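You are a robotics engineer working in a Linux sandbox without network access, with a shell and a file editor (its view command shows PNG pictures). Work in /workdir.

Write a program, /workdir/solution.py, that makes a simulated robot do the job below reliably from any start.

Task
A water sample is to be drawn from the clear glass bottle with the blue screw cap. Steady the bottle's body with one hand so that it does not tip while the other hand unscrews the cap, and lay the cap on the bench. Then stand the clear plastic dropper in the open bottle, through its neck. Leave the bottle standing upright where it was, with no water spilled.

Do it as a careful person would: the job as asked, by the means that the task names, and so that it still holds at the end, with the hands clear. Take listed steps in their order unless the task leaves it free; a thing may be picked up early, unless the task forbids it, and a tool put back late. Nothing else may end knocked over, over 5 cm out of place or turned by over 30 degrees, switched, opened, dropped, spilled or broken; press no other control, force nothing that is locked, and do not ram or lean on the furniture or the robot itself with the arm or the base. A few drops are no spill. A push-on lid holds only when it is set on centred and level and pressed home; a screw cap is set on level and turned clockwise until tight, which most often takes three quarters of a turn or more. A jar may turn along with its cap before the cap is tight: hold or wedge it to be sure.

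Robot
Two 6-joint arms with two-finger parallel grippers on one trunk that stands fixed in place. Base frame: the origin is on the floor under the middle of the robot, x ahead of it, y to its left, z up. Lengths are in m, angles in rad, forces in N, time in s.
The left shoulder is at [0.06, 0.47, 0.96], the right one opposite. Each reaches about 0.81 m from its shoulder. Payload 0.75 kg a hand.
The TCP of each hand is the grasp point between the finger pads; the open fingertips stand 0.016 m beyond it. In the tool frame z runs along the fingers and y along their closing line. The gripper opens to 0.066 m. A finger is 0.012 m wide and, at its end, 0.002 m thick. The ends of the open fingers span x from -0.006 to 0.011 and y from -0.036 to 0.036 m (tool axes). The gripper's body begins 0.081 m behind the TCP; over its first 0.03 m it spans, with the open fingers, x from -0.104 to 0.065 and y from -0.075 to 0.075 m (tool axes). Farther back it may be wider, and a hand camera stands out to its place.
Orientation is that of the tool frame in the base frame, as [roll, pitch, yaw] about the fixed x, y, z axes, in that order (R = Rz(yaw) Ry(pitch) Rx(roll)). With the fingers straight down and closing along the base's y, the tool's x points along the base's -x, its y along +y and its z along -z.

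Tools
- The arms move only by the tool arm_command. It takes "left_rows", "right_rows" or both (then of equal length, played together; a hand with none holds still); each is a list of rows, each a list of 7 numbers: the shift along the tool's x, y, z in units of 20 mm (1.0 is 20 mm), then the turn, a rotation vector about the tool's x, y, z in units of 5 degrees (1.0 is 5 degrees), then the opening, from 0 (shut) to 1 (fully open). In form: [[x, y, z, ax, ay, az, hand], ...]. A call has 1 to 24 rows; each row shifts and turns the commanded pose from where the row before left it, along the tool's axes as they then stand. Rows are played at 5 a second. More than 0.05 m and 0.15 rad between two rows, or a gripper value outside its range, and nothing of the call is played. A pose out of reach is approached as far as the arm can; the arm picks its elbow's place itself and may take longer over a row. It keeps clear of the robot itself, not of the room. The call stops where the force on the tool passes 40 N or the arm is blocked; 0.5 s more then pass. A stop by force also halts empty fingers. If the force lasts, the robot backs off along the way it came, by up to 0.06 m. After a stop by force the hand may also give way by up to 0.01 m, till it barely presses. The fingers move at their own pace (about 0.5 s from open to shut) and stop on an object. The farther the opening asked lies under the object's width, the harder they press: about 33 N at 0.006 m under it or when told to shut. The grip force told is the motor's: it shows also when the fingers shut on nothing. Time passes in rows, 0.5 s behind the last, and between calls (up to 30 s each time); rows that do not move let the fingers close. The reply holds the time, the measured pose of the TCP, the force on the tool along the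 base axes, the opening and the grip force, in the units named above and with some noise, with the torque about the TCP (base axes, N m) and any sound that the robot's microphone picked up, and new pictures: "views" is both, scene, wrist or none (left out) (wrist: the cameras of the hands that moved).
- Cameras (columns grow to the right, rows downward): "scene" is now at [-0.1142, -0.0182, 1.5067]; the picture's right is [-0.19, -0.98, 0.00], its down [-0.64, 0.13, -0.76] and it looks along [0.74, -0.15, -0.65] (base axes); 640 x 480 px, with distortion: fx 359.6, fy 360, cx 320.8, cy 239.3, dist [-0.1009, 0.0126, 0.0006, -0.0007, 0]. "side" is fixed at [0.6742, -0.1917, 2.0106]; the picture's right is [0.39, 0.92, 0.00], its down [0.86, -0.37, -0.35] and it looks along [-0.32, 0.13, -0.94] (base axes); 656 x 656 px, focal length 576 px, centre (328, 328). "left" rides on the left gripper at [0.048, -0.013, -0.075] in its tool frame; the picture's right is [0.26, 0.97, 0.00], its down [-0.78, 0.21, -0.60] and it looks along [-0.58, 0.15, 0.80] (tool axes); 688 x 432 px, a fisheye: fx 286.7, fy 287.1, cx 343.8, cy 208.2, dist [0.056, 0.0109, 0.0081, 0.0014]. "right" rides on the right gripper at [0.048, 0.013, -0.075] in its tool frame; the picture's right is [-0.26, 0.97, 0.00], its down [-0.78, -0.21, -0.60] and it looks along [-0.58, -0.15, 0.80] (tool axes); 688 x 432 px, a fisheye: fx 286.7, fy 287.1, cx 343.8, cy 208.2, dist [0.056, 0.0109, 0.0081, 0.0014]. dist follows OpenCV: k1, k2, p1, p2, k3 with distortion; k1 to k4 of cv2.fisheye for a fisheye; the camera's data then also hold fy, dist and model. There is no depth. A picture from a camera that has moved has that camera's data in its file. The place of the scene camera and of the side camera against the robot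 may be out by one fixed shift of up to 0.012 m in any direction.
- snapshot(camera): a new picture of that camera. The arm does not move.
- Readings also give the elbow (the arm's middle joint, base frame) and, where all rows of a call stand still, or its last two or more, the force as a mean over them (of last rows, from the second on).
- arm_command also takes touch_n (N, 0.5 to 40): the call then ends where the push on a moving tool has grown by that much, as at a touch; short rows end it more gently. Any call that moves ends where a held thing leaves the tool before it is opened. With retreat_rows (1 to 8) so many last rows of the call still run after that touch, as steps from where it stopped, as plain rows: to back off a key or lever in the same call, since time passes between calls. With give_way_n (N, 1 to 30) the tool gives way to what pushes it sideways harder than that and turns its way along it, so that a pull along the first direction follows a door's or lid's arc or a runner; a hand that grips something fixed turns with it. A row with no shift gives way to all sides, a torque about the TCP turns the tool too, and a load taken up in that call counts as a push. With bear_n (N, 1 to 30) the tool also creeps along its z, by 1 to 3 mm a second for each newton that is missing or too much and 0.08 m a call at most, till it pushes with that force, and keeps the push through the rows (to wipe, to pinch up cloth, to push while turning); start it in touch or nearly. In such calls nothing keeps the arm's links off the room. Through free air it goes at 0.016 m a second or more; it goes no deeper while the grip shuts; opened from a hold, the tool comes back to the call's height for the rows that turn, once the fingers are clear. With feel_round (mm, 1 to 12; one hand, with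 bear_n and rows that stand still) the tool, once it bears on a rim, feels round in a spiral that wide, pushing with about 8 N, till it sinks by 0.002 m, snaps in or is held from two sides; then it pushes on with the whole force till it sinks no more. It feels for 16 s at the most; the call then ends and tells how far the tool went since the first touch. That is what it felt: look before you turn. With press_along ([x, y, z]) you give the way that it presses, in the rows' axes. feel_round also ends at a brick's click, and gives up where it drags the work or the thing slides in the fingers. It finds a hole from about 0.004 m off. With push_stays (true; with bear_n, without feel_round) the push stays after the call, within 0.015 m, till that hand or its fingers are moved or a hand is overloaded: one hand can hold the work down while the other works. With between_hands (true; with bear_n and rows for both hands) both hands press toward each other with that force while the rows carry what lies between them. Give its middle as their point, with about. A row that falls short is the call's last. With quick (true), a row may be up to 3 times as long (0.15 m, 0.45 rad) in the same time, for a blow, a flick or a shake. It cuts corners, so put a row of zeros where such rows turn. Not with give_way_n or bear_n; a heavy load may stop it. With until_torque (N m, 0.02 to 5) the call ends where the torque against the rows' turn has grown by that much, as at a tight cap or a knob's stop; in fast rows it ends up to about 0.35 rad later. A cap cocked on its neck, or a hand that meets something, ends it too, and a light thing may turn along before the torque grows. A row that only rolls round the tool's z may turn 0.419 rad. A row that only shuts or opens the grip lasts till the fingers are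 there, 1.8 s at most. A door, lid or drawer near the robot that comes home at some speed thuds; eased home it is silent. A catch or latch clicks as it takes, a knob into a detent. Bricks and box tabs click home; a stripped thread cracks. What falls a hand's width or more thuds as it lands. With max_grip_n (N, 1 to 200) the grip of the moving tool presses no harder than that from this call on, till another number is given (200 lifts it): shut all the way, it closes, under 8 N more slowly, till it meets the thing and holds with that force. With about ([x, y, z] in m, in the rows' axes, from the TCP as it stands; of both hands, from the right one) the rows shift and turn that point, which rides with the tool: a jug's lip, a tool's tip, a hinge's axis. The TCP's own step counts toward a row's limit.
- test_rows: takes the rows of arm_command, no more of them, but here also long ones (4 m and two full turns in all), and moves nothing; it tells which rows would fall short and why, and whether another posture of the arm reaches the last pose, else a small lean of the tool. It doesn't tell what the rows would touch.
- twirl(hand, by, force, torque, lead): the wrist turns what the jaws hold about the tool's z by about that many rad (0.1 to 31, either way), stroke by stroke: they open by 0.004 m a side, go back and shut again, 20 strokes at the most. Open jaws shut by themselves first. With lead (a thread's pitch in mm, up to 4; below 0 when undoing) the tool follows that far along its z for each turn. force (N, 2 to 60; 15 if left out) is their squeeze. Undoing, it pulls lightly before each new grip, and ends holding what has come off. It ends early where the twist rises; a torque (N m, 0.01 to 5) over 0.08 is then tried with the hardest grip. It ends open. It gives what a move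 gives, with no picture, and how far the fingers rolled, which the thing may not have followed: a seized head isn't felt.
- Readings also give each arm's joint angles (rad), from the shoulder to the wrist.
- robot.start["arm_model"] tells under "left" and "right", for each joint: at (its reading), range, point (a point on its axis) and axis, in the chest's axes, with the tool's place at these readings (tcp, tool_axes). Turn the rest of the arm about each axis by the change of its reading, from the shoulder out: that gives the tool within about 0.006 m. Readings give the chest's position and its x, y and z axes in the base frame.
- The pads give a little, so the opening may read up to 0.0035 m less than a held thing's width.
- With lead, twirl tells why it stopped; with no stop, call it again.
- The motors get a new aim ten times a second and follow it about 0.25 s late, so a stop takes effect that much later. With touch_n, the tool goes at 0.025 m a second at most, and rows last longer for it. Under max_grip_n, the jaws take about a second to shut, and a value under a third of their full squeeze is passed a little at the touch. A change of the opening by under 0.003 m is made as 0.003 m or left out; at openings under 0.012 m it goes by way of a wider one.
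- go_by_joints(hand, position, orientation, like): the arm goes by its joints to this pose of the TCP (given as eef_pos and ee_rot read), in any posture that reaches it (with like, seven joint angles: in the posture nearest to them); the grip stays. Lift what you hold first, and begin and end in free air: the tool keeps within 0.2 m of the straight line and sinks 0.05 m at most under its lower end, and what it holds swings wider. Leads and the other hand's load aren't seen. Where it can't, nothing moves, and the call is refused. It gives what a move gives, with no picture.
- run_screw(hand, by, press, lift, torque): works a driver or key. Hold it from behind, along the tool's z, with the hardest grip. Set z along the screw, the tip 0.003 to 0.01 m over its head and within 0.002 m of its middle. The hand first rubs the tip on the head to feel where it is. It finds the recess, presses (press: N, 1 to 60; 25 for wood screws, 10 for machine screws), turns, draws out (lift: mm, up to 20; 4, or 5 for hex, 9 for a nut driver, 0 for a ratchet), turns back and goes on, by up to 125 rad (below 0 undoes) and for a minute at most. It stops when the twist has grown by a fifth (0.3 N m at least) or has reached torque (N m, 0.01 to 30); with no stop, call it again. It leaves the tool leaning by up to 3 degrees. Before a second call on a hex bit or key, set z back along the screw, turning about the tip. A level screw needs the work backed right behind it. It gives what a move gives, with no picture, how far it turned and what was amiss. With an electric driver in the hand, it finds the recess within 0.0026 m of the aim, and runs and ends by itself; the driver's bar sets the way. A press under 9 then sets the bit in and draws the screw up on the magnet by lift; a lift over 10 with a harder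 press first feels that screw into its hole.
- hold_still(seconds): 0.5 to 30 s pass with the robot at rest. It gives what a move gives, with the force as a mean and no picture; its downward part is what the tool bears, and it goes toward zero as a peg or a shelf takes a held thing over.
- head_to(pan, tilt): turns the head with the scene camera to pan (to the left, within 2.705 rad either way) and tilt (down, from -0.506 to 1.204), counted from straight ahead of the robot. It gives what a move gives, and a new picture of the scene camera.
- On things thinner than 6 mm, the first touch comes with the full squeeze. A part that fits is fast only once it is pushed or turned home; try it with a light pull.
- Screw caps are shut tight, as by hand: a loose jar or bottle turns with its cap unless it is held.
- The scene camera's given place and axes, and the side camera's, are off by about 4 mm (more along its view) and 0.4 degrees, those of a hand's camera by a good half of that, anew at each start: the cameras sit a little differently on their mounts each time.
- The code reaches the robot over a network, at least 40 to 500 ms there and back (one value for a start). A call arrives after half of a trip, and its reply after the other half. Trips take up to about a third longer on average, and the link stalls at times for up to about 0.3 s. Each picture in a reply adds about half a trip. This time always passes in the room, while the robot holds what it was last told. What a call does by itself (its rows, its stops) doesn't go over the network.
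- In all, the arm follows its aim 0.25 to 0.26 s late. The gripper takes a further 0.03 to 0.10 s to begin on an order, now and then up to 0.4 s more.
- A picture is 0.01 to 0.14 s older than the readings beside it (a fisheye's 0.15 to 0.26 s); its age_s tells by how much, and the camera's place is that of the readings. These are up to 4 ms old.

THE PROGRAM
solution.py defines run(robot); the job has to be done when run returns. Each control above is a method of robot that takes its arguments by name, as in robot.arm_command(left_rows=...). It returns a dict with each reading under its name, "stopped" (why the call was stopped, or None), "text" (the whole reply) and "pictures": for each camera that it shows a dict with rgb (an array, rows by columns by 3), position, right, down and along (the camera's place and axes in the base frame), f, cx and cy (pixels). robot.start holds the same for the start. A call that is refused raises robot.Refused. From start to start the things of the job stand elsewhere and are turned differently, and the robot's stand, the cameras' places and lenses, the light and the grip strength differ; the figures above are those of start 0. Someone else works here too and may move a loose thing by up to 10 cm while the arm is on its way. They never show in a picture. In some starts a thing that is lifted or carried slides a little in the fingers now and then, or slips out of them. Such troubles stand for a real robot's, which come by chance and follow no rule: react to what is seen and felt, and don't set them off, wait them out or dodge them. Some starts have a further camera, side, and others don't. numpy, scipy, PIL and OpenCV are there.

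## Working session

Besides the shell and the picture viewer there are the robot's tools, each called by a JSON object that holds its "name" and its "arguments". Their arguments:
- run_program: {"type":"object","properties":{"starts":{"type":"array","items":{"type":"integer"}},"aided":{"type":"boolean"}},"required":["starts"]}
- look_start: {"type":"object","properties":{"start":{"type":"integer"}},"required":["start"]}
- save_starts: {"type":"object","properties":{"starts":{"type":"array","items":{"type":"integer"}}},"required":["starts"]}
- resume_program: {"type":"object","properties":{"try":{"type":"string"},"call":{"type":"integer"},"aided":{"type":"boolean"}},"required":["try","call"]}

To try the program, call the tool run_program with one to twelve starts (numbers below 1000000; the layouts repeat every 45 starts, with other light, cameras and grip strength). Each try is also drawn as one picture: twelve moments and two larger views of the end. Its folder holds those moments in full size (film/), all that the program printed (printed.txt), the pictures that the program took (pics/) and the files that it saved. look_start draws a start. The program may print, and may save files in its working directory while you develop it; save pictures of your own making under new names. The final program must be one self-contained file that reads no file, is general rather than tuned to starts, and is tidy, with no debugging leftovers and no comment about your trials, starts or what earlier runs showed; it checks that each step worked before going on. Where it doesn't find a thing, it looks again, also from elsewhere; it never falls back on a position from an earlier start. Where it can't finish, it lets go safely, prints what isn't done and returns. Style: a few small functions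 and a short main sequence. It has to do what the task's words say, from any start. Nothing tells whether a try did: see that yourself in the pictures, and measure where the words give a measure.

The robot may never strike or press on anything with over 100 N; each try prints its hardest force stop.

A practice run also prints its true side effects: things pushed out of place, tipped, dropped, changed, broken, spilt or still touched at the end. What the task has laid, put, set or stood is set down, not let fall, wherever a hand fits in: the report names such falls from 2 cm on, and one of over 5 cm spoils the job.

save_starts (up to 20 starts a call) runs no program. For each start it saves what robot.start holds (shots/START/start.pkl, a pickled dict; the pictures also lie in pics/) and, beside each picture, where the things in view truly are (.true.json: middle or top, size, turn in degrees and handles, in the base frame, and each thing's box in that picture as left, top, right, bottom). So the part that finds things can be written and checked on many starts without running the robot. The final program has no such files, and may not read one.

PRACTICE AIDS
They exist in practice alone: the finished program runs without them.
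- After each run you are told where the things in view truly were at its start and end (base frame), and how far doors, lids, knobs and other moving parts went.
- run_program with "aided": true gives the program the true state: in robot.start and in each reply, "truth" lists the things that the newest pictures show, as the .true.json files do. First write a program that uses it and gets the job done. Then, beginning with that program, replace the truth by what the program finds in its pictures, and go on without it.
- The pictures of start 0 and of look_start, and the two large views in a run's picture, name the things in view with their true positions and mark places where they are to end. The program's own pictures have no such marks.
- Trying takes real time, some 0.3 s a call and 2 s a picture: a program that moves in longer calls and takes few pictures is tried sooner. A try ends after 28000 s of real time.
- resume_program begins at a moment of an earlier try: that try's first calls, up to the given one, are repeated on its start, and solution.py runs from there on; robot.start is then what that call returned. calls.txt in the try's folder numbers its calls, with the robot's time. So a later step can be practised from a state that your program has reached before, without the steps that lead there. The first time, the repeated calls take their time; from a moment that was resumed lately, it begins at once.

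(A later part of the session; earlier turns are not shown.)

View /workdir/v/a.jpg

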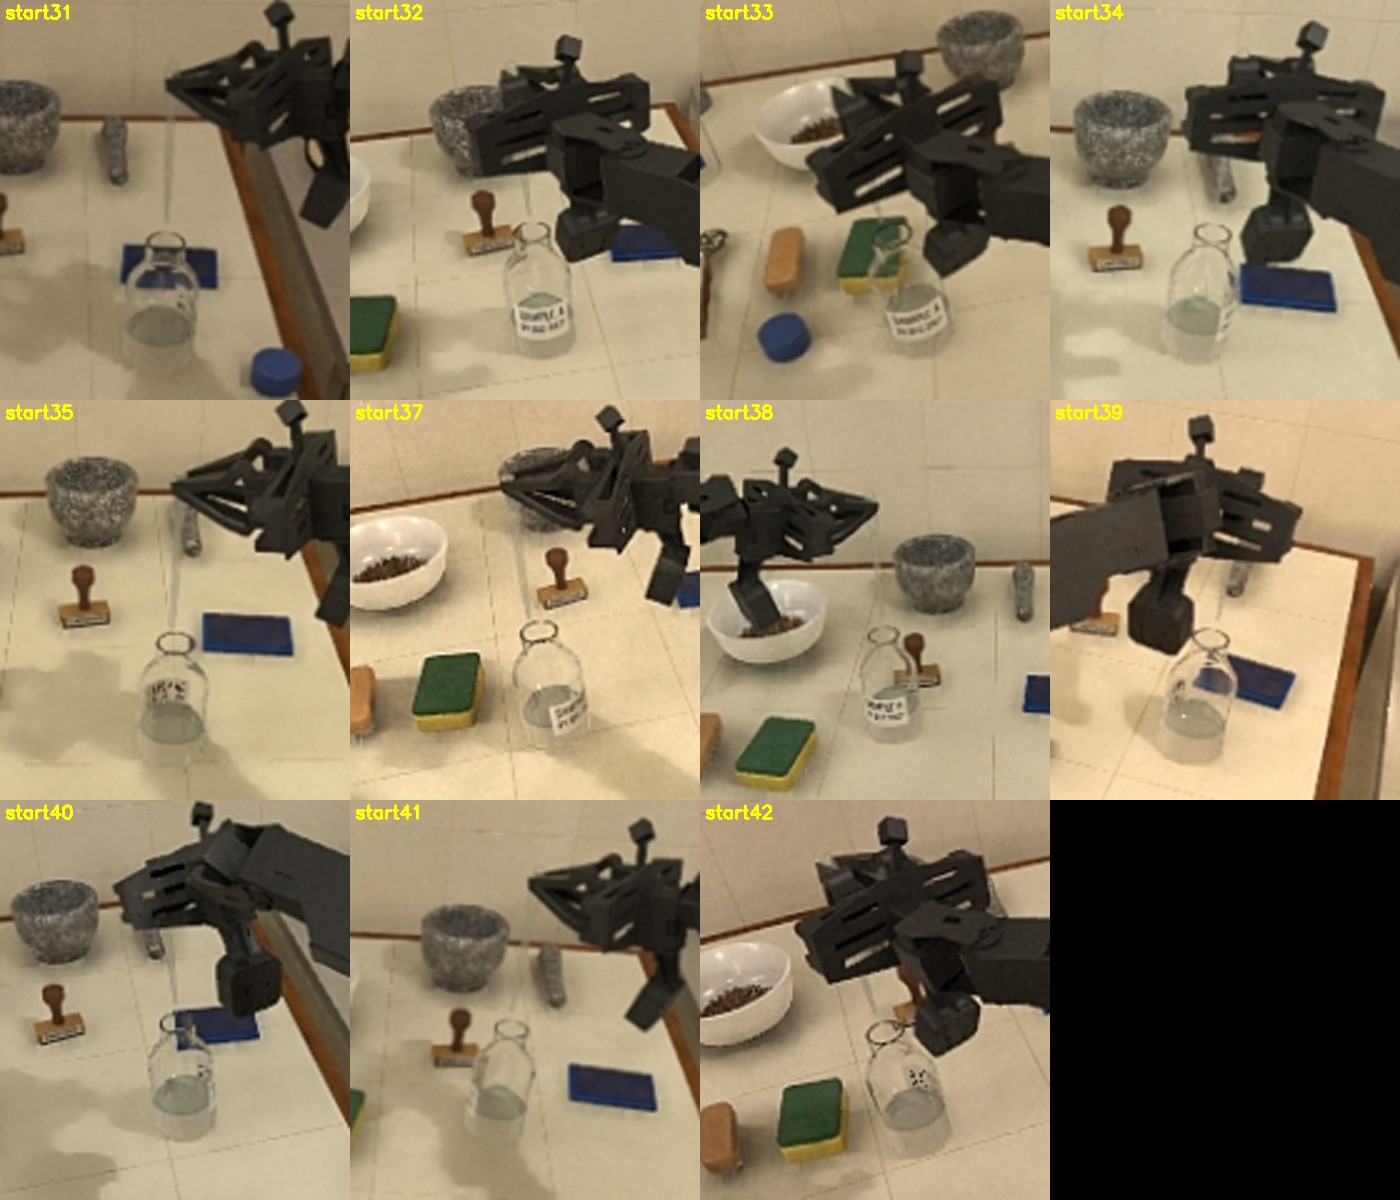

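```bash
cd /workdir/dev && wc -l head.py vision.py motion.py plan.py job.py dev_tail.py && cat build.sh head.py vision.py
```

```text
   76 head.py
  280 vision.py
  220 motion.py
  152 plan.py
  333 job.py
   67 dev_tail.py
 1128 total
cd /workdir/dev; cat head.py vision.py motion.py plan.py job.py "$@" > ../solution.py; python3 -c "import ast;ast.parse(open('../solution.py').read())"
from itertools import product

import cv2
import numpy as np
from scipy.ndimage import map_coordinates
from scipy.optimize import least_squares
from scipy.spatial.transform import Rotation

UP = np.array([0.0, 0.0, 1.0])
BENCH = 0.910
BOTTLE_RADIUS, MOUTH_LEVEL = 0.035, BENCH + 0.136
RIM_RADIUS, WATER_RADIUS, WATER_LEVEL = 0.017, 0.0325, BENCH + 0.032
CAP_RADIUS, CAP_HEIGHT, CAP_LEVEL = 0.0235, 0.026, BENCH + 0.129
DROPPER_LEVEL = BENCH + 0.0065
DROPPER_SHAPE = np.array([[-77.5, 0], [-75.5, 3.5], [-72, 5.5], [-66, 6.5], [-40, 6.5], [-31, 3.8], [25, 3.7],
                          [77.5, 1.8]]) * 1e-3
FINGER_EDGES = np.array([[[14.9, 47, -15], [8.7, 33.4, 16], [-1.5, 33.4, 16], [-7.7, 33, -15]],
                         [[-3.5, -33, -15], [-1.5, -33.4, 16], [8.7, -33.4, 16], [14.9, -47, -15]]]) * 1e-3
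BULB_GRIP, GRIP_DEPTH = -0.058, 0.0095
VEIL_WEIGHTS = np.float32([[5.6, -40, -20], [5.6, 0, 40], [5.6, 40, -20]])

UPPER_ARM, ELBOW_KINK, FOREARM, HAND = np.hypot(0.05955, 0.3), np.arctan2(0.05955, 0.3), 0.3, 0.2
JOINT_LOW = np.array([-3.0, -1.7, 0.40, -2.97, -1.75, -2.97])
JOINT_HIGH = np.array([3.0, 1.15, 2.7, 2.97, 2.12, 2.97])
STICTION = np.array([2.5, 19.0, 7.0, 1.5, 3.5, 3.0]) * 1e-3
MOST_SAG = np.array([15, 60, 40, 15, 25, 15]) * 1e-3
PARKED = np.array([0, -0.337, 1.585, 0, 1.9, 0])
STROKE = 2.2
FULL_OPENING = 0.066


class Failure(Exception):
    pass


def rot(axis, angle):
    c, s = np.cos(angle), np.sin(angle)
    return np.array({"x": [[1, 0, 0], [0, c, -s], [0, s, c]],
                     "y": [[c, 0, s], [0, 1, 0], [-s, 0, c]],
                     "z": [[c, -s, 0], [s, c, 0], [0, 0, 1]]}[axis], float)


def rotvec(matrix):
    return Rotation.from_matrix(matrix).as_rotvec()


def matrix(vector):
    return Rotation.from_rotvec(vector).as_matrix()


def level(azimuth):
    return np.stack([np.cos(azimuth), np.sin(azimuth), 0 * azimuth], -1)


def aim(azimuth, pitch, roll=0.0):
    return rot("z", azimuth) @ rot("y", pitch + np.pi / 2) @ rot("z", roll)


def at_height(point, z):
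    return np.array([point[0], point[1], z])


def apart(a, b):
    return np.linalg.norm((np.asarray(a) - b)[..., :2], axis=-1)


def grid(centre, reach, step):
    reach = np.broadcast_to(reach, 2)
    xs, ys = (c + np.arange(-round(r / step), round(r / step) + 1) * step for c, r in zip(centre, reach))
    return np.stack(np.meshgrid(xs, ys, [centre[2]], indexing="ij"), -1)[:, :, 0]


def blur(image, sigma):
    return cv2.GaussianBlur(image, (0, 0), sigma)


def unclip(rgb):
    """Restores the channels that overexposure has cut off, going by the hue of the brightest sound pixels."""
    clipped = blur(rgb, 1) > 248
    sound = rgb[~clipped.any(2)]
    hue = np.median(sound[sound.sum(1) >= np.percentile(sound.sum(1), 85)], axis=0)
    return np.where(clipped, (rgb / hue).max(2, keepdims=True) * hue, rgb)


class View:
    def __init__(self, picture):
        self.rgb = unclip(picture["rgb"].astype(np.float32))
        self.origin = np.array(picture["position"], float)
        self.axes = Rotation.from_matrix([picture[k] for k in ("right", "down", "along")]).as_matrix()
        self.focal = np.array([picture["f"], picture.get("fy", picture["f"])])
        self.centre = np.array([picture["cx"], picture["cy"]])
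        self.dist = np.array(picture.get("dist", np.zeros(5)), float)
        self.fisheye = picture.get("model") == "fisheye"
        self.grey = self.rgb.mean(2)
        white = np.median(self.rgb[self.grey >= np.percentile(self.grey, 65)], axis=0)
        self.colour = (self.rgb + 6) / (white + 6)
        smooth = blur(self.colour, 1.2)
        black = (smooth.max(2) < 0.42) & (np.ptp(smooth, axis=2) < 0.09)
        self.black = cv2.morphologyEx(black.astype(np.uint8), cv2.MORPH_OPEN, np.ones((7, 7)))

    def project(self, points):
        x, y, z = np.moveaxis((points - self.origin) @ self.axes.T, -1, 0)
        k = self.dist
        if self.fisheye:
            r = np.hypot(x, y) + 1e-12
            t = np.arctan2(r, z)
            gain = t * np.polyval([*k[3::-1], 1], t * t) / r
            flat = x * gain, y * gain
        else:
            x, y = x / np.maximum(z, 1e-3), y / np.maximum(z, 1e-3)
            r2 = x * x + y * y
            gain = np.polyval([k[4], k[1], k[0], 1], np.minimum(r2, 2))
            flat = (x * gain + 2 * k[2] * x * y + k[3] * (r2 + 2 * x * x),
                    y * gain + 2 * k[3] * x * y + k[2] * (r2 + 2 * y * y))
        return np.stack(flat, -1) * self.focal + self.centre

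    def rays(self, pixels):
        flat = (pixels - self.centre) / self.focal
        r = t = np.linalg.norm(flat, axis=-1, keepdims=True) + 1e-12
        for _ in range(12):
            t = (t + r / np.polyval([*self.dist[3::-1], 1], t * t)) / 2
        return np.concatenate([flat / r * np.sin(t), np.cos(t)], -1) @ self.axes

    def sample(self, image, points, outside=0.0):
        uv = self.project(points).astype(np.float32)
        return cv2.remap(image, uv[..., 0], uv[..., 1], cv2.INTER_LINEAR, borderValue=outside)

    def blueness(self):
        c = blur(self.colour, 0.7)
        return (c[..., 2] - c[..., 0]) / (c[..., 2] + c[..., 0])

    def tint(self):
        c = np.log(self.colour)
        return np.maximum(c[..., 2] - c[..., 0] - 0.3 * np.maximum(c.mean(2), -0.4), -0.5)

    def dark_lines(self):
        return 0.3 * cv2.morphologyEx(np.log(blur(self.grey, 0.6) + 10), cv2.MORPH_BLACKHAT, np.ones((9, 9)))

    def slopes(self, image, sigma):
        """Which way the image rises, wherever it clearly does, away from the robot's black parts."""
        slopes = np.stack(np.gradient(blur(image, sigma))[::-1], -1)
        free = 1 - cv2.dilate(self.black, np.ones((7, 7)))
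        return (slopes * (free / (np.linalg.norm(slopes, axis=2) + 0.01 / sigma))[..., None]).astype(np.float32)

    def behind_bottle(self, points, bottle):
        ray = points - self.origin
        nearest = ray[..., :2] @ (bottle - self.origin)[:2] / (ray[..., :2] ** 2).sum(-1)
        share = np.clip(nearest, np.clip((CAP_LEVEL - self.origin[2]) / ray[..., 2], 0, 1), 1)
        return apart(self.origin + ray * share[..., None], bottle) < BOTTLE_RADIUS + 0.01

    def straight_edges(self):
        log = blur(np.log(self.grey + 10), 1.0)
        gx, gy = cv2.Scharr(log, -1, 1, 0), cv2.Scharr(log, -1, 0, 1)
        xx, xy, yy = blur(gx * gx, 4), blur(gx * gy, 4), blur(gy * gy, 4)
        coherence = np.hypot(xx - yy, 2 * xy) / (xx + yy + 1e-9)
        free = cv2.erode(1 - self.black, np.ones((23, 23)), borderValue=0) > 0
        use = free & (coherence > 0.6) & (gx * gx + gy * gy > xx + yy)
        pixels, across = np.argwhere(use)[:, ::-1], np.arctan2(2 * xy, xx - yy)[use] / 2
        rays = self.rays(pixels)
        normals = np.cross(rays, self.rays(pixels + level(across + np.pi / 2)[:, :2]))
        return rays, normals / np.linalg.norm(normals, axis=1, keepdims=True), coherence[use] ** 2

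    def misalignment(self, turn):
        """The rotation that makes the straight edges in the picture run along the room's axes."""
        rays, normals, trust = self.straight_edges()
        each = np.arange(len(rays))
        for spread in np.radians(np.r_[np.geomspace(5, 0.8, 20), [0.8] * 5]):
            n, lever = normals @ turn.T, np.sqrt(1.00001 - (rays @ turn.T) ** 2)
            axis = np.abs(n / lever).argmin(1)
            miss, J = (n / lever)[each, axis], np.cross(n, np.eye(3)[axis]) / lever[each, axis, None]
            weighted = J.T * trust / (1 + (miss / spread) ** 2) ** 2
            turn = matrix(-np.linalg.solve(weighted @ J + 0.1 * np.eye(3), weighted @ miss)) @ turn
        return turn


class Bench:
    STEP = 0.004

    def __init__(self, view, bottle):
        self.points = grid([0.48, 0, BENCH], [0.32, 0.6], self.STEP)
        colour = view.sample(blur(view.colour, 0.8), self.points)
        tile = (colour.min(2) > 0.45) & (np.ptp(colour, axis=2) < 0.16)
        tile = cv2.morphologyEx(tile.astype(np.uint8), cv2.MORPH_OPEN, np.ones((5, 5)))
        labels = cv2.connectedComponents(tile, connectivity=4)[1]
        around = (apart(self.points, bottle) < 0.15) & (labels > 0)
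        tile = (labels == np.bincount(labels[around], minlength=2).argmax()).astype(np.uint8)
        top = cv2.fillConvexPoly(np.zeros_like(tile), cv2.convexHull(cv2.findNonZero(tile)), 1)
        tile |= top & view.behind_bottle(self.points, bottle)
        things = cv2.erode(top, np.ones((7, 7))) & (1 - tile)
        self.room = self.distance(tile)
        self.bare = (self.distance(1 - top) < 0.05) & (self.distance(1 - things) > 0.012)

    def distance(self, mask):
        return cv2.distanceTransform(mask, cv2.DIST_L2, 5) * self.STEP

    def value(self, field, points):
        index = (points[..., :2] - self.points[0, 0, :2]) / self.STEP
        return map_coordinates(field, np.moveaxis(np.atleast_2d(index), -1, 0), order=1, mode="nearest")


def cap_outline(view, centre):
    """Offsets from the cap's middle to evenly spaced points of its silhouette."""
    ring = level(np.linspace(0, 2 * np.pi, 48, endpoint=False)) * CAP_RADIUS
    rims = np.vstack([ring * 0.985 + UP * CAP_HEIGHT / 2, ring - UP * CAP_HEIGHT / 2])
    uv = view.project(centre + rims)
    hull = cv2.convexHull(uv.astype(np.float32), returnPoints=False)[:, 0]
    hull = np.r_[hull, hull[0]]
    run = np.r_[0, np.cumsum(np.linalg.norm(np.diff(uv[hull], axis=0), axis=1))]
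    even = np.linspace(0, run[-1], 48, endpoint=False)
    return np.stack([np.interp(even, run, rims[hull, i]) for i in range(3)], 1)


def circle(radius, z):
    return level(np.linspace(0, 2 * np.pi, 40, endpoint=False)) * radius + (z - CAP_LEVEL) * UP


def cap_marks(view, centre):
    """Weighted outlines, each with an image that falls off across it."""
    return [(1.0, View.blueness, cap_outline(view, centre))]


def water_marks(view, centre):
    slope = (view.origin[2] - WATER_LEVEL) / apart(view.origin, centre)
    shown = 0.2 < slope < 2 and 15 < view.project(at_height(centre, WATER_LEVEL))[1] < len(view.grey) - 15
    return [(0.5, View.tint, circle(WATER_RADIUS, WATER_LEVEL)[::-1])] if shown else []


def capped_marks(view, centre):
    return cap_marks(view, centre) + water_marks(view, centre)


def open_marks(view, centre):
    rims = circle(RIM_RADIUS + 0.002, MOUTH_LEVEL)[::-1], circle(RIM_RADIUS - 0.002, MOUTH_LEVEL)
    return [(0.5, View.dark_lines, rim) for rim in rims] + water_marks(view, centre)


def outward(view, points, along):
    normals = (view.project(points + 0.01 * along) - view.project(points))[:, ::-1] * [1, -1]
    return normals / np.linalg.norm(normals, axis=1, keepdims=True)


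def locate(view, marks, guess, reach):
    """The place near the guess where the marks fit best, and how well."""
    scale, centre = view.focal[0] / np.linalg.norm(guess - view.origin), guess
    for reach, step, rise in ((reach, 0.004, 2), (0.006, 0.0015, 3), (0.0015, 0.0005, 3)):
        points = grid(centre, reach, step).reshape(-1, 1, 3) + np.arange(-rise, rise + 1)[:, None] * step * UP
        points, score, total = points.reshape(-1, 3), 0, 0
        for weight, image, outline in marks(view, centre):
            slopes = view.slopes(image(view), max(0.8, 0.5 * step * scale))
            normals = outward(view, centre + outline, np.roll(outline, -1, 0) - np.roll(outline, 1, 0))
            fits = [(view.sample(slopes, part[:, None] + outline) * normals).sum(2).mean(1)
                    for part in np.array_split(points, len(points) // 20000 + 1)]
            score, total = score - weight * np.concatenate(fits), total + weight
        best = (score / total - 0.05 * ((points[:, 2] - guess[2]) / 0.012) ** 2).argmax()
        centre = points[best]
    return centre, score[best] / total


def fit_edges(view, image, offsets, along, centre, span, contrast):
    """Shifts an outline onto the nearest falling edges of the image; also gives the share that lies on them."""
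    uv, normals = view.project(centre + offsets), outward(view, centre + offsets, along)
    probes = uv[:, None] + np.arange(-span, span, 0.25)[:, None] * normals[:, None]
    profile = map_coordinates(image, probes.T[::-1], order=1, mode="nearest").T
    drop = profile[:, :-8] - profile[:, 8:]
    edge, clear = probes[np.arange(len(uv)), drop.argmax(1) + 4], drop.max(1) > contrast
    if clear.mean() < 0.25:
        return centre, 0.0
    fit = least_squares(lambda c: ((view.project(c + offsets) - edge) * normals).sum(1)[clear], centre,
                        loss="cauchy", f_scale=max(0.4, 0.075 * span), x_scale=0.001)
    return fit.x, (np.abs(fit.fun) < 1.2).sum() / len(uv)


def fit_fingers(view, tcp, R, side):
    """Where the TCP seems to be, going by the outline of the open fingers."""
    corners = FINGER_EDGES * [1, side, 1] @ R.T
    offsets = np.linspace(corners[:, :-1], corners[:, 1:], 14)[1:-1]
    along = np.broadcast_to(-side * np.diff(corners, axis=1), offsets.shape)
    dark = -blur(np.log(view.grey + 10), 0.6)
    for span in (24, 14, 8, 4, 4):
        tcp, share = fit_edges(view, dark, offsets.reshape(-1, 3), along.reshape(-1, 3), tcp, span, 0.2)
    return tcp, share


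def dropper_edge():
    s = np.linspace(DROPPER_SHAPE[0, 0], DROPPER_SHAPE[-1, 0], 156)
    edge = np.stack([s, np.interp(s, *DROPPER_SHAPE.T)], 1)
    along = np.gradient(edge, axis=0)
    return edge, np.stack([along[:, 1], -along[:, 0]], 1) / 0.155


def spot_dropper(view, centre, reach, heading, allowed, step=0.002):
    points = grid(centre, np.add(reach, 0.08), step)
    tint = blur(view.sample(view.tint(), points), max(0.0013 / step, 0.9))
    slope = np.stack(np.gradient(tint, step * 1e3), -1)
    hidden = view.sample(cv2.dilate(view.black, np.ones((5, 5))), points, 1)
    seen = (cv2.dilate(hidden, np.ones((5, 5))) == 0) & allowed(points)
    slope = (slope / (np.linalg.norm(slope, axis=2, keepdims=True) + 0.004) * seen[..., None]).astype(np.float32)
    edge, inward = dropper_edge()
    half = int(0.08 / step)
    found = []
    for angle in np.radians(np.arange(0, 360, 3)) if heading is None else heading + np.radians(np.arange(-12, 13)):
        sides = []
        for mirror in ([1, 1], [1, -1]):
            turn = rot("z", angle)[:2, :2]
            kernel = np.zeros((2 * half + 1, 2 * half + 1, 2), np.float32)
            i, j = np.round(edge * mirror @ turn.T / step + half).astype(int).T
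            np.add.at(kernel, (i, j), inward * mirror @ turn.T)
            sides.append(cv2.matchTemplate(slope, kernel, cv2.TM_CCORR))
        score = np.minimum(*sides)
        i, j = np.unravel_index(score.argmax(), score.shape)
        found.append((score[i, j], points[i + half, j + half], angle))
    score, *dropper = max(found, key=lambda candidate: candidate[0])
    return score, dropper


def veil_score(view, points, radii):
    """How much of a clear tube shows along each row of points: it pulls what lies behind it toward a pale grey."""
    colour = blur(view.colour, 0.8)
    veiled = (0.42 * colour ** 2.2 + np.float32([0.36, 0.39, 0.385])) ** (1 / 2.2)
    colour, veiled = colour @ VEIL_WEIGHTS, veiled @ VEIL_WEIGHTS
    fingers = (blur(view.colour, 1).max(2) < 0.55) & cv2.dilate(view.black, np.ones((15, 15)))
    free = 1 - cv2.dilate(fingers, np.ones((5, 5)))
    distance = np.linalg.norm(points - view.origin, axis=2, keepdims=True)
    across = np.cross(points[:, -1:] - points[:, :1], points[:, :1] - view.origin)
    across /= np.linalg.norm(across, axis=2, keepdims=True)
    score = 0
    for side in (across, -across):
        inner = points + side * np.maximum(radii[:, None] - 0.015 * distance, 0)
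        outer = points + side * (radii[:, None] + 0.008 * distance)
        misses = (cv2.blur(view.sample(colour, inner) - view.sample(image, outer), (5, 1)) for image in (veiled, colour))
        tube, nothing = (np.exp(-0.5 * (miss ** 2).sum(2)) for miss in misses)
        score = score + (tube - nothing) * view.sample(free, outer) * view.sample(free, inner)
    return (score * np.linalg.norm(np.gradient(view.project(points), axis=1), axis=2)).sum(1)


def seats(lean):
    """The ways in which the dropper may sit in the fingers: grip point and axis in the tool's frame, and how odd each is."""
    pivot, yaw, aside = np.array(list(product(range(-25, 26), np.arange(-6, 6.1, 0.5), range(-2, 3)))).T
    axes = np.stack([-np.cos(lean + np.radians(pivot)), np.radians(yaw), np.sin(lean + np.radians(pivot))], 1)
    return np.outer(aside, [0, 0.001, 0]) + GRIP_DEPTH * UP, axes, np.abs(pivot - 1) + 3 * np.abs(yaw)


def held_score(view, p, R, grips, axes):
    stem = np.arange(-0.025, 0.0775, 0.001)
    points = p + (grips[:, None] + (stem[:, None] - BULB_GRIP - 0.005) * axes[:, None]) @ R.T
    return veil_score(view, points, np.interp(stem, *DROPPER_SHAPE.T))


def paled_rim(view, centre, turn):
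    """The length over which something pale lies before the mouth's black rim, that far round from its far side."""
    arc = np.arctan2(*(centre - view.origin)[1::-1]) + turn + np.linspace(-1.2, 1.2, 41)
    radii = RIM_RADIUS + np.linspace(-0.003, 0.003, 13)[:, None, None]
    rim = centre + (MOUTH_LEVEL - CAP_LEVEL) * UP + radii * level(arc)
    return 0.001 * (view.sample(view.colour.mean(2), rim).min(0) > 0.42).sum()
```

```bash
cd /workdir/dev && cat motion.py plan.py
```

```text
class Rig:
    def __init__(self, robot):
        self.robot, self.state = robot, dict(robot.start)

    def call(self, tool, **arguments):
        reply = getattr(self.robot, tool)(**arguments)
        self.state.update(reply)
        return reply

    def snapshot(self, camera):
        return View(self.call("snapshot", camera=camera)["pictures"][camera])


class Arm:
    def __init__(self, rig, name):
        self.rig, self.name = rig, name
        self.side = 1 if name == "left" else -1
        self.signs = np.array([-self.side, 1, 1, -self.side, 1, -self.side])
        self.shoulder = np.array(rig.state["chest position"]) + rig.state["arm_model"][name]["point"][1]
        self.twist, self.shift = np.eye(3), np.zeros(3)
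        self.bias, self.slack = np.zeros(6), np.zeros(6)
        self.command, self.opening = self.read_pose(), 1.0
        self.mount, self.mount_trust = np.zeros(3), 0.7
        self.check_mount(View(rig.state["pictures"][name]))

    def reading(self, key):
        return self.rig.state[f"{self.name}_{key}"]

    def read_pose(self):
        return np.array(self.reading("eef_pos")), Rotation.from_euler("xyz", self.reading("ee_rot")).as_matrix()

    def as_read(self, p, R):
        read = self.twist.T @ R
        return p - self.shift + HAND * (read - R)[:, 2], read

    def pose(self):
        p, read = self.read_pose()
        R = self.twist @ read
        return p + self.shift + HAND * (R - read)[:, 2], R

    def joints(self):
        return self.refine(np.delete(self.reading("joint angles"), 2) * self.signs, *self.read_pose())

    def bearing(self, point):
        return np.arctan2(*(point - self.shoulder)[1::-1])

    def check_mount(self, view):
        """Finds how far the camera sits off its given place on the hand."""
        p, R = self.read_pose()
        seen, trust = fit_fingers(view, p, R, self.side)
        if self.opening == 1 and trust >= self.mount_trust:
            self.mount, self.mount_trust = (p - seen) @ R, trust

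    def look(self):
        view = self.rig.snapshot(self.name)
        self.check_mount(view)
        twist = view.misalignment(self.twist)
        if np.linalg.norm(rotvec(twist)) < 0.16:
            self.twist = twist
        p, R = self.pose()
        view.origin = p + R @ self.mount + self.twist @ (view.origin - self.read_pose()[0])
        view.axes = view.axes @ self.twist.T
        return view

    def forward(self, q):
        R = rot("z", q[0]) @ rot("y", q[1])
        p = self.shoulder + R @ [0.05955, 0, 0.3]
        R = R @ rot("y", q[2] - np.pi / 2)
        p = p + R[:, 0] * FOREARM
        R = R @ rot("x", q[3]) @ rot("y", q[4]) @ rot("x", q[5])
        return p + R[:, 0] * HAND, R @ rot("y", np.pi / 2)

    def refine(self, q, p, R):
        """Joints next to q for a pose next to its own; the forearm does not roll while the wrist is straight."""
        def miss(q):
            p1, R1 = self.forward(q)
            return np.r_[p - p1, 0.2 * rotvec(R @ R1.T)]
        damping = np.diag([1e-4] * 3 + [1e-4 if abs(q[4]) > 0.12 else 1] + [1e-4] * 2)
        for _ in range(2):
            e = miss(q)
            J = np.stack([(e - miss(q + 1e-5 * d)) / 1e-5 for d in np.eye(6)], 1)
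            q = q + np.linalg.solve(J.T @ J + damping, J.T @ e)
        return q

    def inverse(self, p, R):
        """The joints for a pose; NaN where it is out of reach."""
        p, R = self.as_read(p, R)
        w = p - HAND * R[:, 2] - self.shoulder
        d = np.linalg.norm(w)
        if not 0.1 < d < UPPER_ARM + FOREARM:
            return np.full(6, np.nan)
        lift = np.arccos((UPPER_ARM ** 2 + d * d - FOREARM ** 2) / (2 * UPPER_ARM * d))
        bend = np.arccos((UPPER_ARM ** 2 + FOREARM ** 2 - d * d) / (2 * UPPER_ARM * FOREARM))
        q = [np.arctan2(w[1], w[0]), np.arccos(w[2] / d) - lift - ELBOW_KINK, np.pi - bend + ELBOW_KINK]
        M = (rot("z", q[0]) @ rot("y", q[1] + q[2] - np.pi / 2)).T @ R @ rot("y", -np.pi / 2)
        return np.array([*q, np.arctan2(M[1, 0], -M[2, 0]), np.arccos(M[0, 0].clip(-1, 1)), np.arctan2(*M[0, 1:])])

    def line(self, p, R, step):
        q = self.joints()
        (p0, R0), (p, R) = self.forward(q), self.as_read(p, R)
        turn = rotvec(R0.T @ R)
        n = int(max(np.linalg.norm(p - p0) / step, np.linalg.norm(turn) / (6 * step))) + 1
        path = []
        for s in np.arange(1, n + 1) / n:
            q = np.clip(self.refine(q, p0 + s * (p - p0), R0 @ matrix(s * turn)), JOINT_LOW - 0.05, JOINT_HIGH + 0.05)
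            path.append(q)
        return path

    def rows_to(self, q):
        (p0, R0), (p, R) = self.command, self.forward(q)
        turn = rotvec(R0.T @ R)
        n = int(max(np.linalg.norm(p - p0) / 0.045, np.linalg.norm(turn) / 0.14)) + 1
        self.command = p, R
        return [[*map(float, (R0 @ matrix(turn * i / n)).T @ (p - p0) / n / 0.02),
                 *map(float, np.degrees(turn) / n / 5), self.opening] for i in range(n)]

    def rest(self, count):
        return [[0.0] * 6 + [self.opening]] * count

    def play(self, rows):
        for i in range(0, len(rows), 24):
            reply = self.rig.call("arm_command", **{self.name + "_rows": rows[i:i + 24]})
            if reply["stopped"]:
                self.command, self.slack = self.read_pose(), np.clip(-self.bias / STICTION, -1, 1)
                if "left the tool" in reply["stopped"]:
                    raise Failure(f"what the {self.name} hand held has slipped out")
                return False
            if "out of reach" in reply["text"]:
                self.rebase()
                return False
        return True

    def rebase(self):
        self.command = self.forward(self.joints() + self.bias + STICTION * self.slack)

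    def settle(self, start, learn):
        """Splits the gap between command and joints into their steady sag and their friction."""
        now = self.joints()
        offset = self.refine(now, *self.command) - now
        if learn:
            slid = (np.abs(now - start) > 0.004) & (np.abs(self.slack) > 0.99)
            held = np.clip(self.bias, offset - STICTION, offset + STICTION)
            self.bias = np.clip(np.where(slid, offset - STICTION * self.slack, held), -MOST_SAG, MOST_SAG)
        self.slack = np.clip((offset - self.bias) / STICTION, -1, 1)
        if learn:
            self.rebase()

    def follow(self, path, learn=True):
        start = last = self.joints()
        rows = []
        for q in path:
            moving = np.abs(q - last) > 6e-4
            slack = np.where(moving, np.sign(q - last), self.slack)
            if not rows and np.max(np.abs(slack - self.slack) * STICTION) > 0.008:
                rows += self.rows_to(last + self.bias + STICTION * slack)
            self.slack, last = slack, np.where(moving, q, last)
            rows += self.rows_to(q + self.bias + STICTION * slack)
        done = self.play(rows + self.rest(1))
        if done:
            self.settle(start, learn)
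        return done

    def move(self, p, R, step=0.015, tries=1, learn=True):
        for _ in range(tries):
            if not any(self.follow(self.line(p, R, step), learn) for _ in range(2)):
                raise Failure(f"the {self.name} arm is blocked")
            reached, turned = self.pose()
            if np.linalg.norm(reached - p) < 0.0018 and np.linalg.norm(rotvec(turned @ R.T)) < 0.015:
                break

    def touch_down(self, p, R):
        """Sinks past a pose in small steps; where something stops the hand, takes the push off and says so."""
        heights = [self.pose()[0][2]] * 2
        for z in np.arange(heights[0] - 0.003, p[2] - 0.012, -0.0025):
            self.move(at_height(p, z), R, learn=False)
            heights.append(self.pose()[0][2])
            if heights[-1] > max(heights[-3] - 0.002, z + 0.005):
                self.slack = np.zeros(6)
                self.play(self.rows_to(self.joints() + self.bias))
                return True
        return False

    def rise(self, z):
        p, R = self.pose()
        if p[2] < z - 0.01:
            self.move(at_height(p, z), R, step=0.01)

    def travel(self, goal):
        """Goes from one posture to another in an arc over the things on the bench."""
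        start = self.joints()
        size = np.abs(goal - start).max()
        share = np.linspace(0, 1, int(size / 0.08) + 4)[1:, None]
        arc = min(0.3, 0.15 * size) * np.sin(np.pi * share) * [0, -1, 0, 0, 0, 0]
        if not self.follow(start + share * (goal - start) + arc):
            raise Failure(f"the {self.name} arm is blocked")

    def reach(self, p, R):
        goal = self.inverse(p, R)
        if np.isnan(goal).any():
            raise Failure(f"the {self.name} arm does not reach that far")
        self.travel(goal.clip(JOINT_LOW, JOINT_HIGH))

    def park(self):
        self.travel(PARKED)

    def roll(self, angle):
        count = int(abs(angle) / 0.25) + 1
        self.command = self.command[0], self.command[1] @ rot("z", angle)
        return self.play([[0.0] * 5 + [float(np.degrees(angle) / count / 5), self.opening]] * count)

    def grip(self, width):
        self.opening = float(np.clip(width / FULL_OPENING, 0, 1))
        any(self.play(self.rest(3)) for _ in range(2))
        return self.reading("width")

    def check_held(self, width, thing):
        if self.reading("width") < width:
            raise Failure(f"the {thing} is not in the hand")


BODY_LEVEL, NECK_LEVEL, HOLD_PITCH, HOLD_DEPTH = BENCH + 0.093, BENCH + 0.124, 0.1, 0.005
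HAND_BOXES = np.array([[[-0.012, -0.036, -0.03], [0.014, 0.036, 0.016]],
                       [[-0.022, -0.07, -0.081], [0.025, 0.07, -0.03]],
                       [[-0.104, -0.03, -0.15], [0.065, 0.03, -0.075]],
                       [[-0.04, -0.075, -0.2], [0.04, 0.075, -0.081]]])


def cheapest(options):
    return min(options, key=lambda option: option[0])


def off_segment(points, a, b):
    share = ((points - a) * (b - a))[..., :2].sum(-1) / (apart(a, b) ** 2 + 1e-9)
    return apart(points, a + np.clip(share, 0, 1)[..., None] * (b - a))


def dropper_points(dropper):
    return dropper[0] + np.linspace(-0.0775, 0.0775, 9)[:, None] * level(dropper[1])


def clearance(p, R, bottle):
    heights = np.linspace(0.02, 0.125, 8)
    local = (at_height(bottle, BENCH) + heights[:, None] * UP - p) @ R
    outside = np.maximum(HAND_BOXES[:, :1] - local, local - HAND_BOXES[:, 1:]).clip(0)
    return (np.linalg.norm(outside, axis=2) - np.interp(heights, [0.085, 0.115], [BOTTLE_RADIUS, 0.02])).min()


def strain(arm, poses):
    """How near a way through these poses comes to the joints' limits or to a straight wrist."""
    path = np.array([arm.inverse(*pose) for pose in poses])
    margin = np.minimum(path - JOINT_LOW, JOINT_HIGH - path)
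    if not (margin.min() > 0 and np.all(np.abs(np.diff(path, axis=0)) < 0.9)):
        return np.inf
    cramped = ([0.2, 0.2, 0.5, 0.2, 0.2, 0.2] - margin).max()
    return 3 * max(cramped, 0.3 - path[:, 4].min(), 0) + 0.1 * abs(path[0, 3])


def hold_pose(arm, bottle, back=HOLD_DEPTH, z=NECK_LEVEL, pitch=HOLD_PITCH):
    """The hand lies in the arm's own plane, so that the wrist can pass through straight."""
    askew = np.arctan2(*(arm.twist @ aim(arm.bearing(bottle), HOLD_PITCH))[1::-1, 2]) - arm.bearing(bottle)
    azimuth = arm.bearing(bottle) + askew * (1 - (HAND + back) / apart(bottle, arm.shoulder))
    return at_height(bottle - back * level(azimuth), z), aim(azimuth, pitch)


def lookout_pose(arm, bottle):
    far = np.interp(apart(bottle, arm.shoulder), [0.5, 0.72], [0, 1])
    return hold_pose(arm, bottle, 0.1 + 0.07 * far, 1.17 - 0.05 * far, 1.1 - 0.3 * far)


def survey_pose(arm, point):
    azimuth, pitch = arm.bearing(point), np.interp(apart(point, arm.shoulder), [0.45, 0.75], [np.pi / 2, 0.9])
    return at_height(point - (0.05 + 0.18 / np.tan(pitch)) * level(azimuth), BENCH + 0.19), aim(azimuth, pitch)


def pick_poses(arm, dropper, along, lean, side, turn):
    centre, heading = dropper
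    R = matrix(side * level(heading)) @ aim(heading + turn, np.pi / 2 - lean)
    grip = centre + along * level(heading) - GRIP_DEPTH * R[:, 2]
    return [(grip + 0.17 * UP - 0.07 * level(arm.bearing(grip)), R), (grip - 0.06 * R[:, 2], R), (grip, R)]


def cap_poses(arm, place):
    azimuth = arm.bearing(place)
    R, p = aim(azimuth, np.pi / 2), at_height(place, BENCH + 0.02)
    above = at_height(p - max(apart(p, arm.shoulder) - 0.45, 0) * level(azimuth), 1.1)
    return [(above, R), (p + 0.04 * UP, R), (p, R)]


def insert_poses(arm, bottle, lean, swing, seat=None):
    """Poses that hang the dropper plumb over the mouth and lower it in."""
    R = aim(arm.bearing(bottle) + swing, lean, np.pi)
    grip, axis = seat or (GRIP_DEPTH * UP, -UP @ R)
    R = matrix(np.cross(UP, R @ axis)) @ R
    return [(at_height(bottle, MOUTH_LEVEL + z) - R @ grip, R) for z in (0.18, 0.158, 0.128, 0.085, 0.014)]


def plan_spot(arms, bench, bottle, dropper):
    options = [(np.inf, None, None, None, None)]
    spots = np.vstack([bottle, grid([0.42, 0, CAP_LEVEL], [0.1, 0.26], 0.01).reshape(-1, 3)])
    for (twister, holder), spot in product((arms, arms[::-1]), spots):
        carrier = holder if apart([bottle, spot], holder.shoulder).max() < 0.72 else twister
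        stretch = max(apart(spot, twister.shoulder) - 0.478, apart(spot, holder.shoulder) - 0.76,
                      apart(bottle, carrier.shoulder) - 0.74)
        if stretch < 0.025 and apart(spot, twister.shoulder) > 0.43:
            room = bench.value(bench.room, np.linspace(bottle, spot, 20))
            crowding = 3 * (np.linspace(min(room[0], 0.06), 0.06, 20) - room).max().clip(0)
            crowding += (0.065 - off_segment(dropper_points(dropper), bottle, spot).min()).clip(0)
            effort = apart(bottle, spot) + apart(spot, holder.shoulder) / 2 + 0.25 * (carrier is twister)
            options.append((effort + 20 * (crowding + max(stretch, 0)), spot, carrier, holder, twister))
    return cheapest(options)[1:]


def plan_cap_place(arm, bench, bottle, home, dropper):
    """A free place off the dropper, off the bottle's way home and off the hand's way to the bottle."""
    places = grid([0.42, 0, BENCH], [0.16, 0.4], 0.01).reshape(-1, 3)
    to_hand = arm.shoulder if apart(bottle, home) > 0.03 else bottle
    lack = np.max([apart(places, arm.shoulder) - 0.52, 0.05 - bench.value(bench.room, places),
                   0.14 - apart(places, bottle), 0.1 - off_segment(places, bottle, home),
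                   0.09 - off_segment(places, bottle, to_hand), 0.09 - off_segment(places, home, to_hand),
                   0.1 - apart(places[:, None], dropper_points(dropper)).min(1)], axis=0)
    return places[(20 * lack.clip(0) + apart(places, bottle)).argmin()]


def plan_insert(arm, bottle, lean):
    return min((strain(arm, insert_poses(arm, bottle, lean, swing)) + 0.2 * abs(swing), swing)
               for swing in (-0.9, -0.6, -0.35, 0.35, 0.6, 0.9))


def pick_strain(arm, dropper, bottle, grip):
    poses = pick_poses(arm, dropper, *grip)
    cost = strain(arm, poses)
    if np.isfinite(cost):
        way = np.vstack([np.linspace(poses[0][0], poses[1][0], 4), poses[2][0]])
        cost += 100 * max(0.022 - min(clearance(p, poses[0][1], bottle) for p in way), 0)
    return cost + 2 * abs(grip[2])


def plan_pick(arms, dropper, bottle):
    options = []
    for arm, lean in product(arms, (0.0, 0.17, 0.35, 0.52, 0.7)):
        ahead = plan_insert(arm, bottle, lean)[0] + 0.6 * abs(lean - 0.15)
        grips = [(BULB_GRIP, lean, side, 0) for side in (0, -0.15, 0.15)]
        options += [(ahead + pick_strain(arm, dropper, bottle, grip), arm, grip) for grip in grips]
    return cheapest(options)


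def plan_fetch(arms, dropper, bottle):
    grips = product((-0.055, -0.02, 0.015), (0.0, 0.25, 0.5, 0.7), (0, -0.15, 0.15, -0.3, 0.3), (0, np.pi))
    return cheapest([(pick_strain(arm, dropper, bottle, grip) + 3 * abs(grip[0] + 0.055) + 0.2 * grip[1], arm, grip)
                     for grip in grips for arm in arms])


def plan_lay(arms, arm, grip, bench, dropper, bottle, cap):
    """The nearest place to lay the dropper from which it can be taken for the bottle."""
    centre, heading = dropper
    moves = product(grid(centre, 0.24, 0.03).reshape(-1, 3), np.arange(-2, 2.1, 0.4))
    options = [(np.inf, None)]
    for place, turn in sorted(moves, key=lambda move: apart(move[0], centre) + 0.08 * abs(move[1])):
        way = [(centre + s * (place - centre), heading + s * turn) for s in np.linspace(0, 1, 6)]
        points = np.array([dropper_points(step) for step in way])
        if bench.value(bench.room, points[-1]).min() < 0.025 or apart(points[-1], cap).min() < 0.065 \
                or apart(points[1:], bottle).min() < 0.06:
            continue
        poses = [pick_poses(arm, step, *grip)[2] for step in way]
        cost = strain(arm, poses) - strain(arm, poses[:1]) + pick_strain(arm, way[-1], bottle, grip) - 2 * abs(grip[2])
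        if cost < 0.8 and min(clearance(*pose, bottle) for pose in poses[1:]) > 0.015:
            options.append((max(cost, plan_pick(arms, way[-1], bottle)[0]), way[-1]))
            if options[-1][0] < 0.4:
                break
    return cheapest(options)[1]
```

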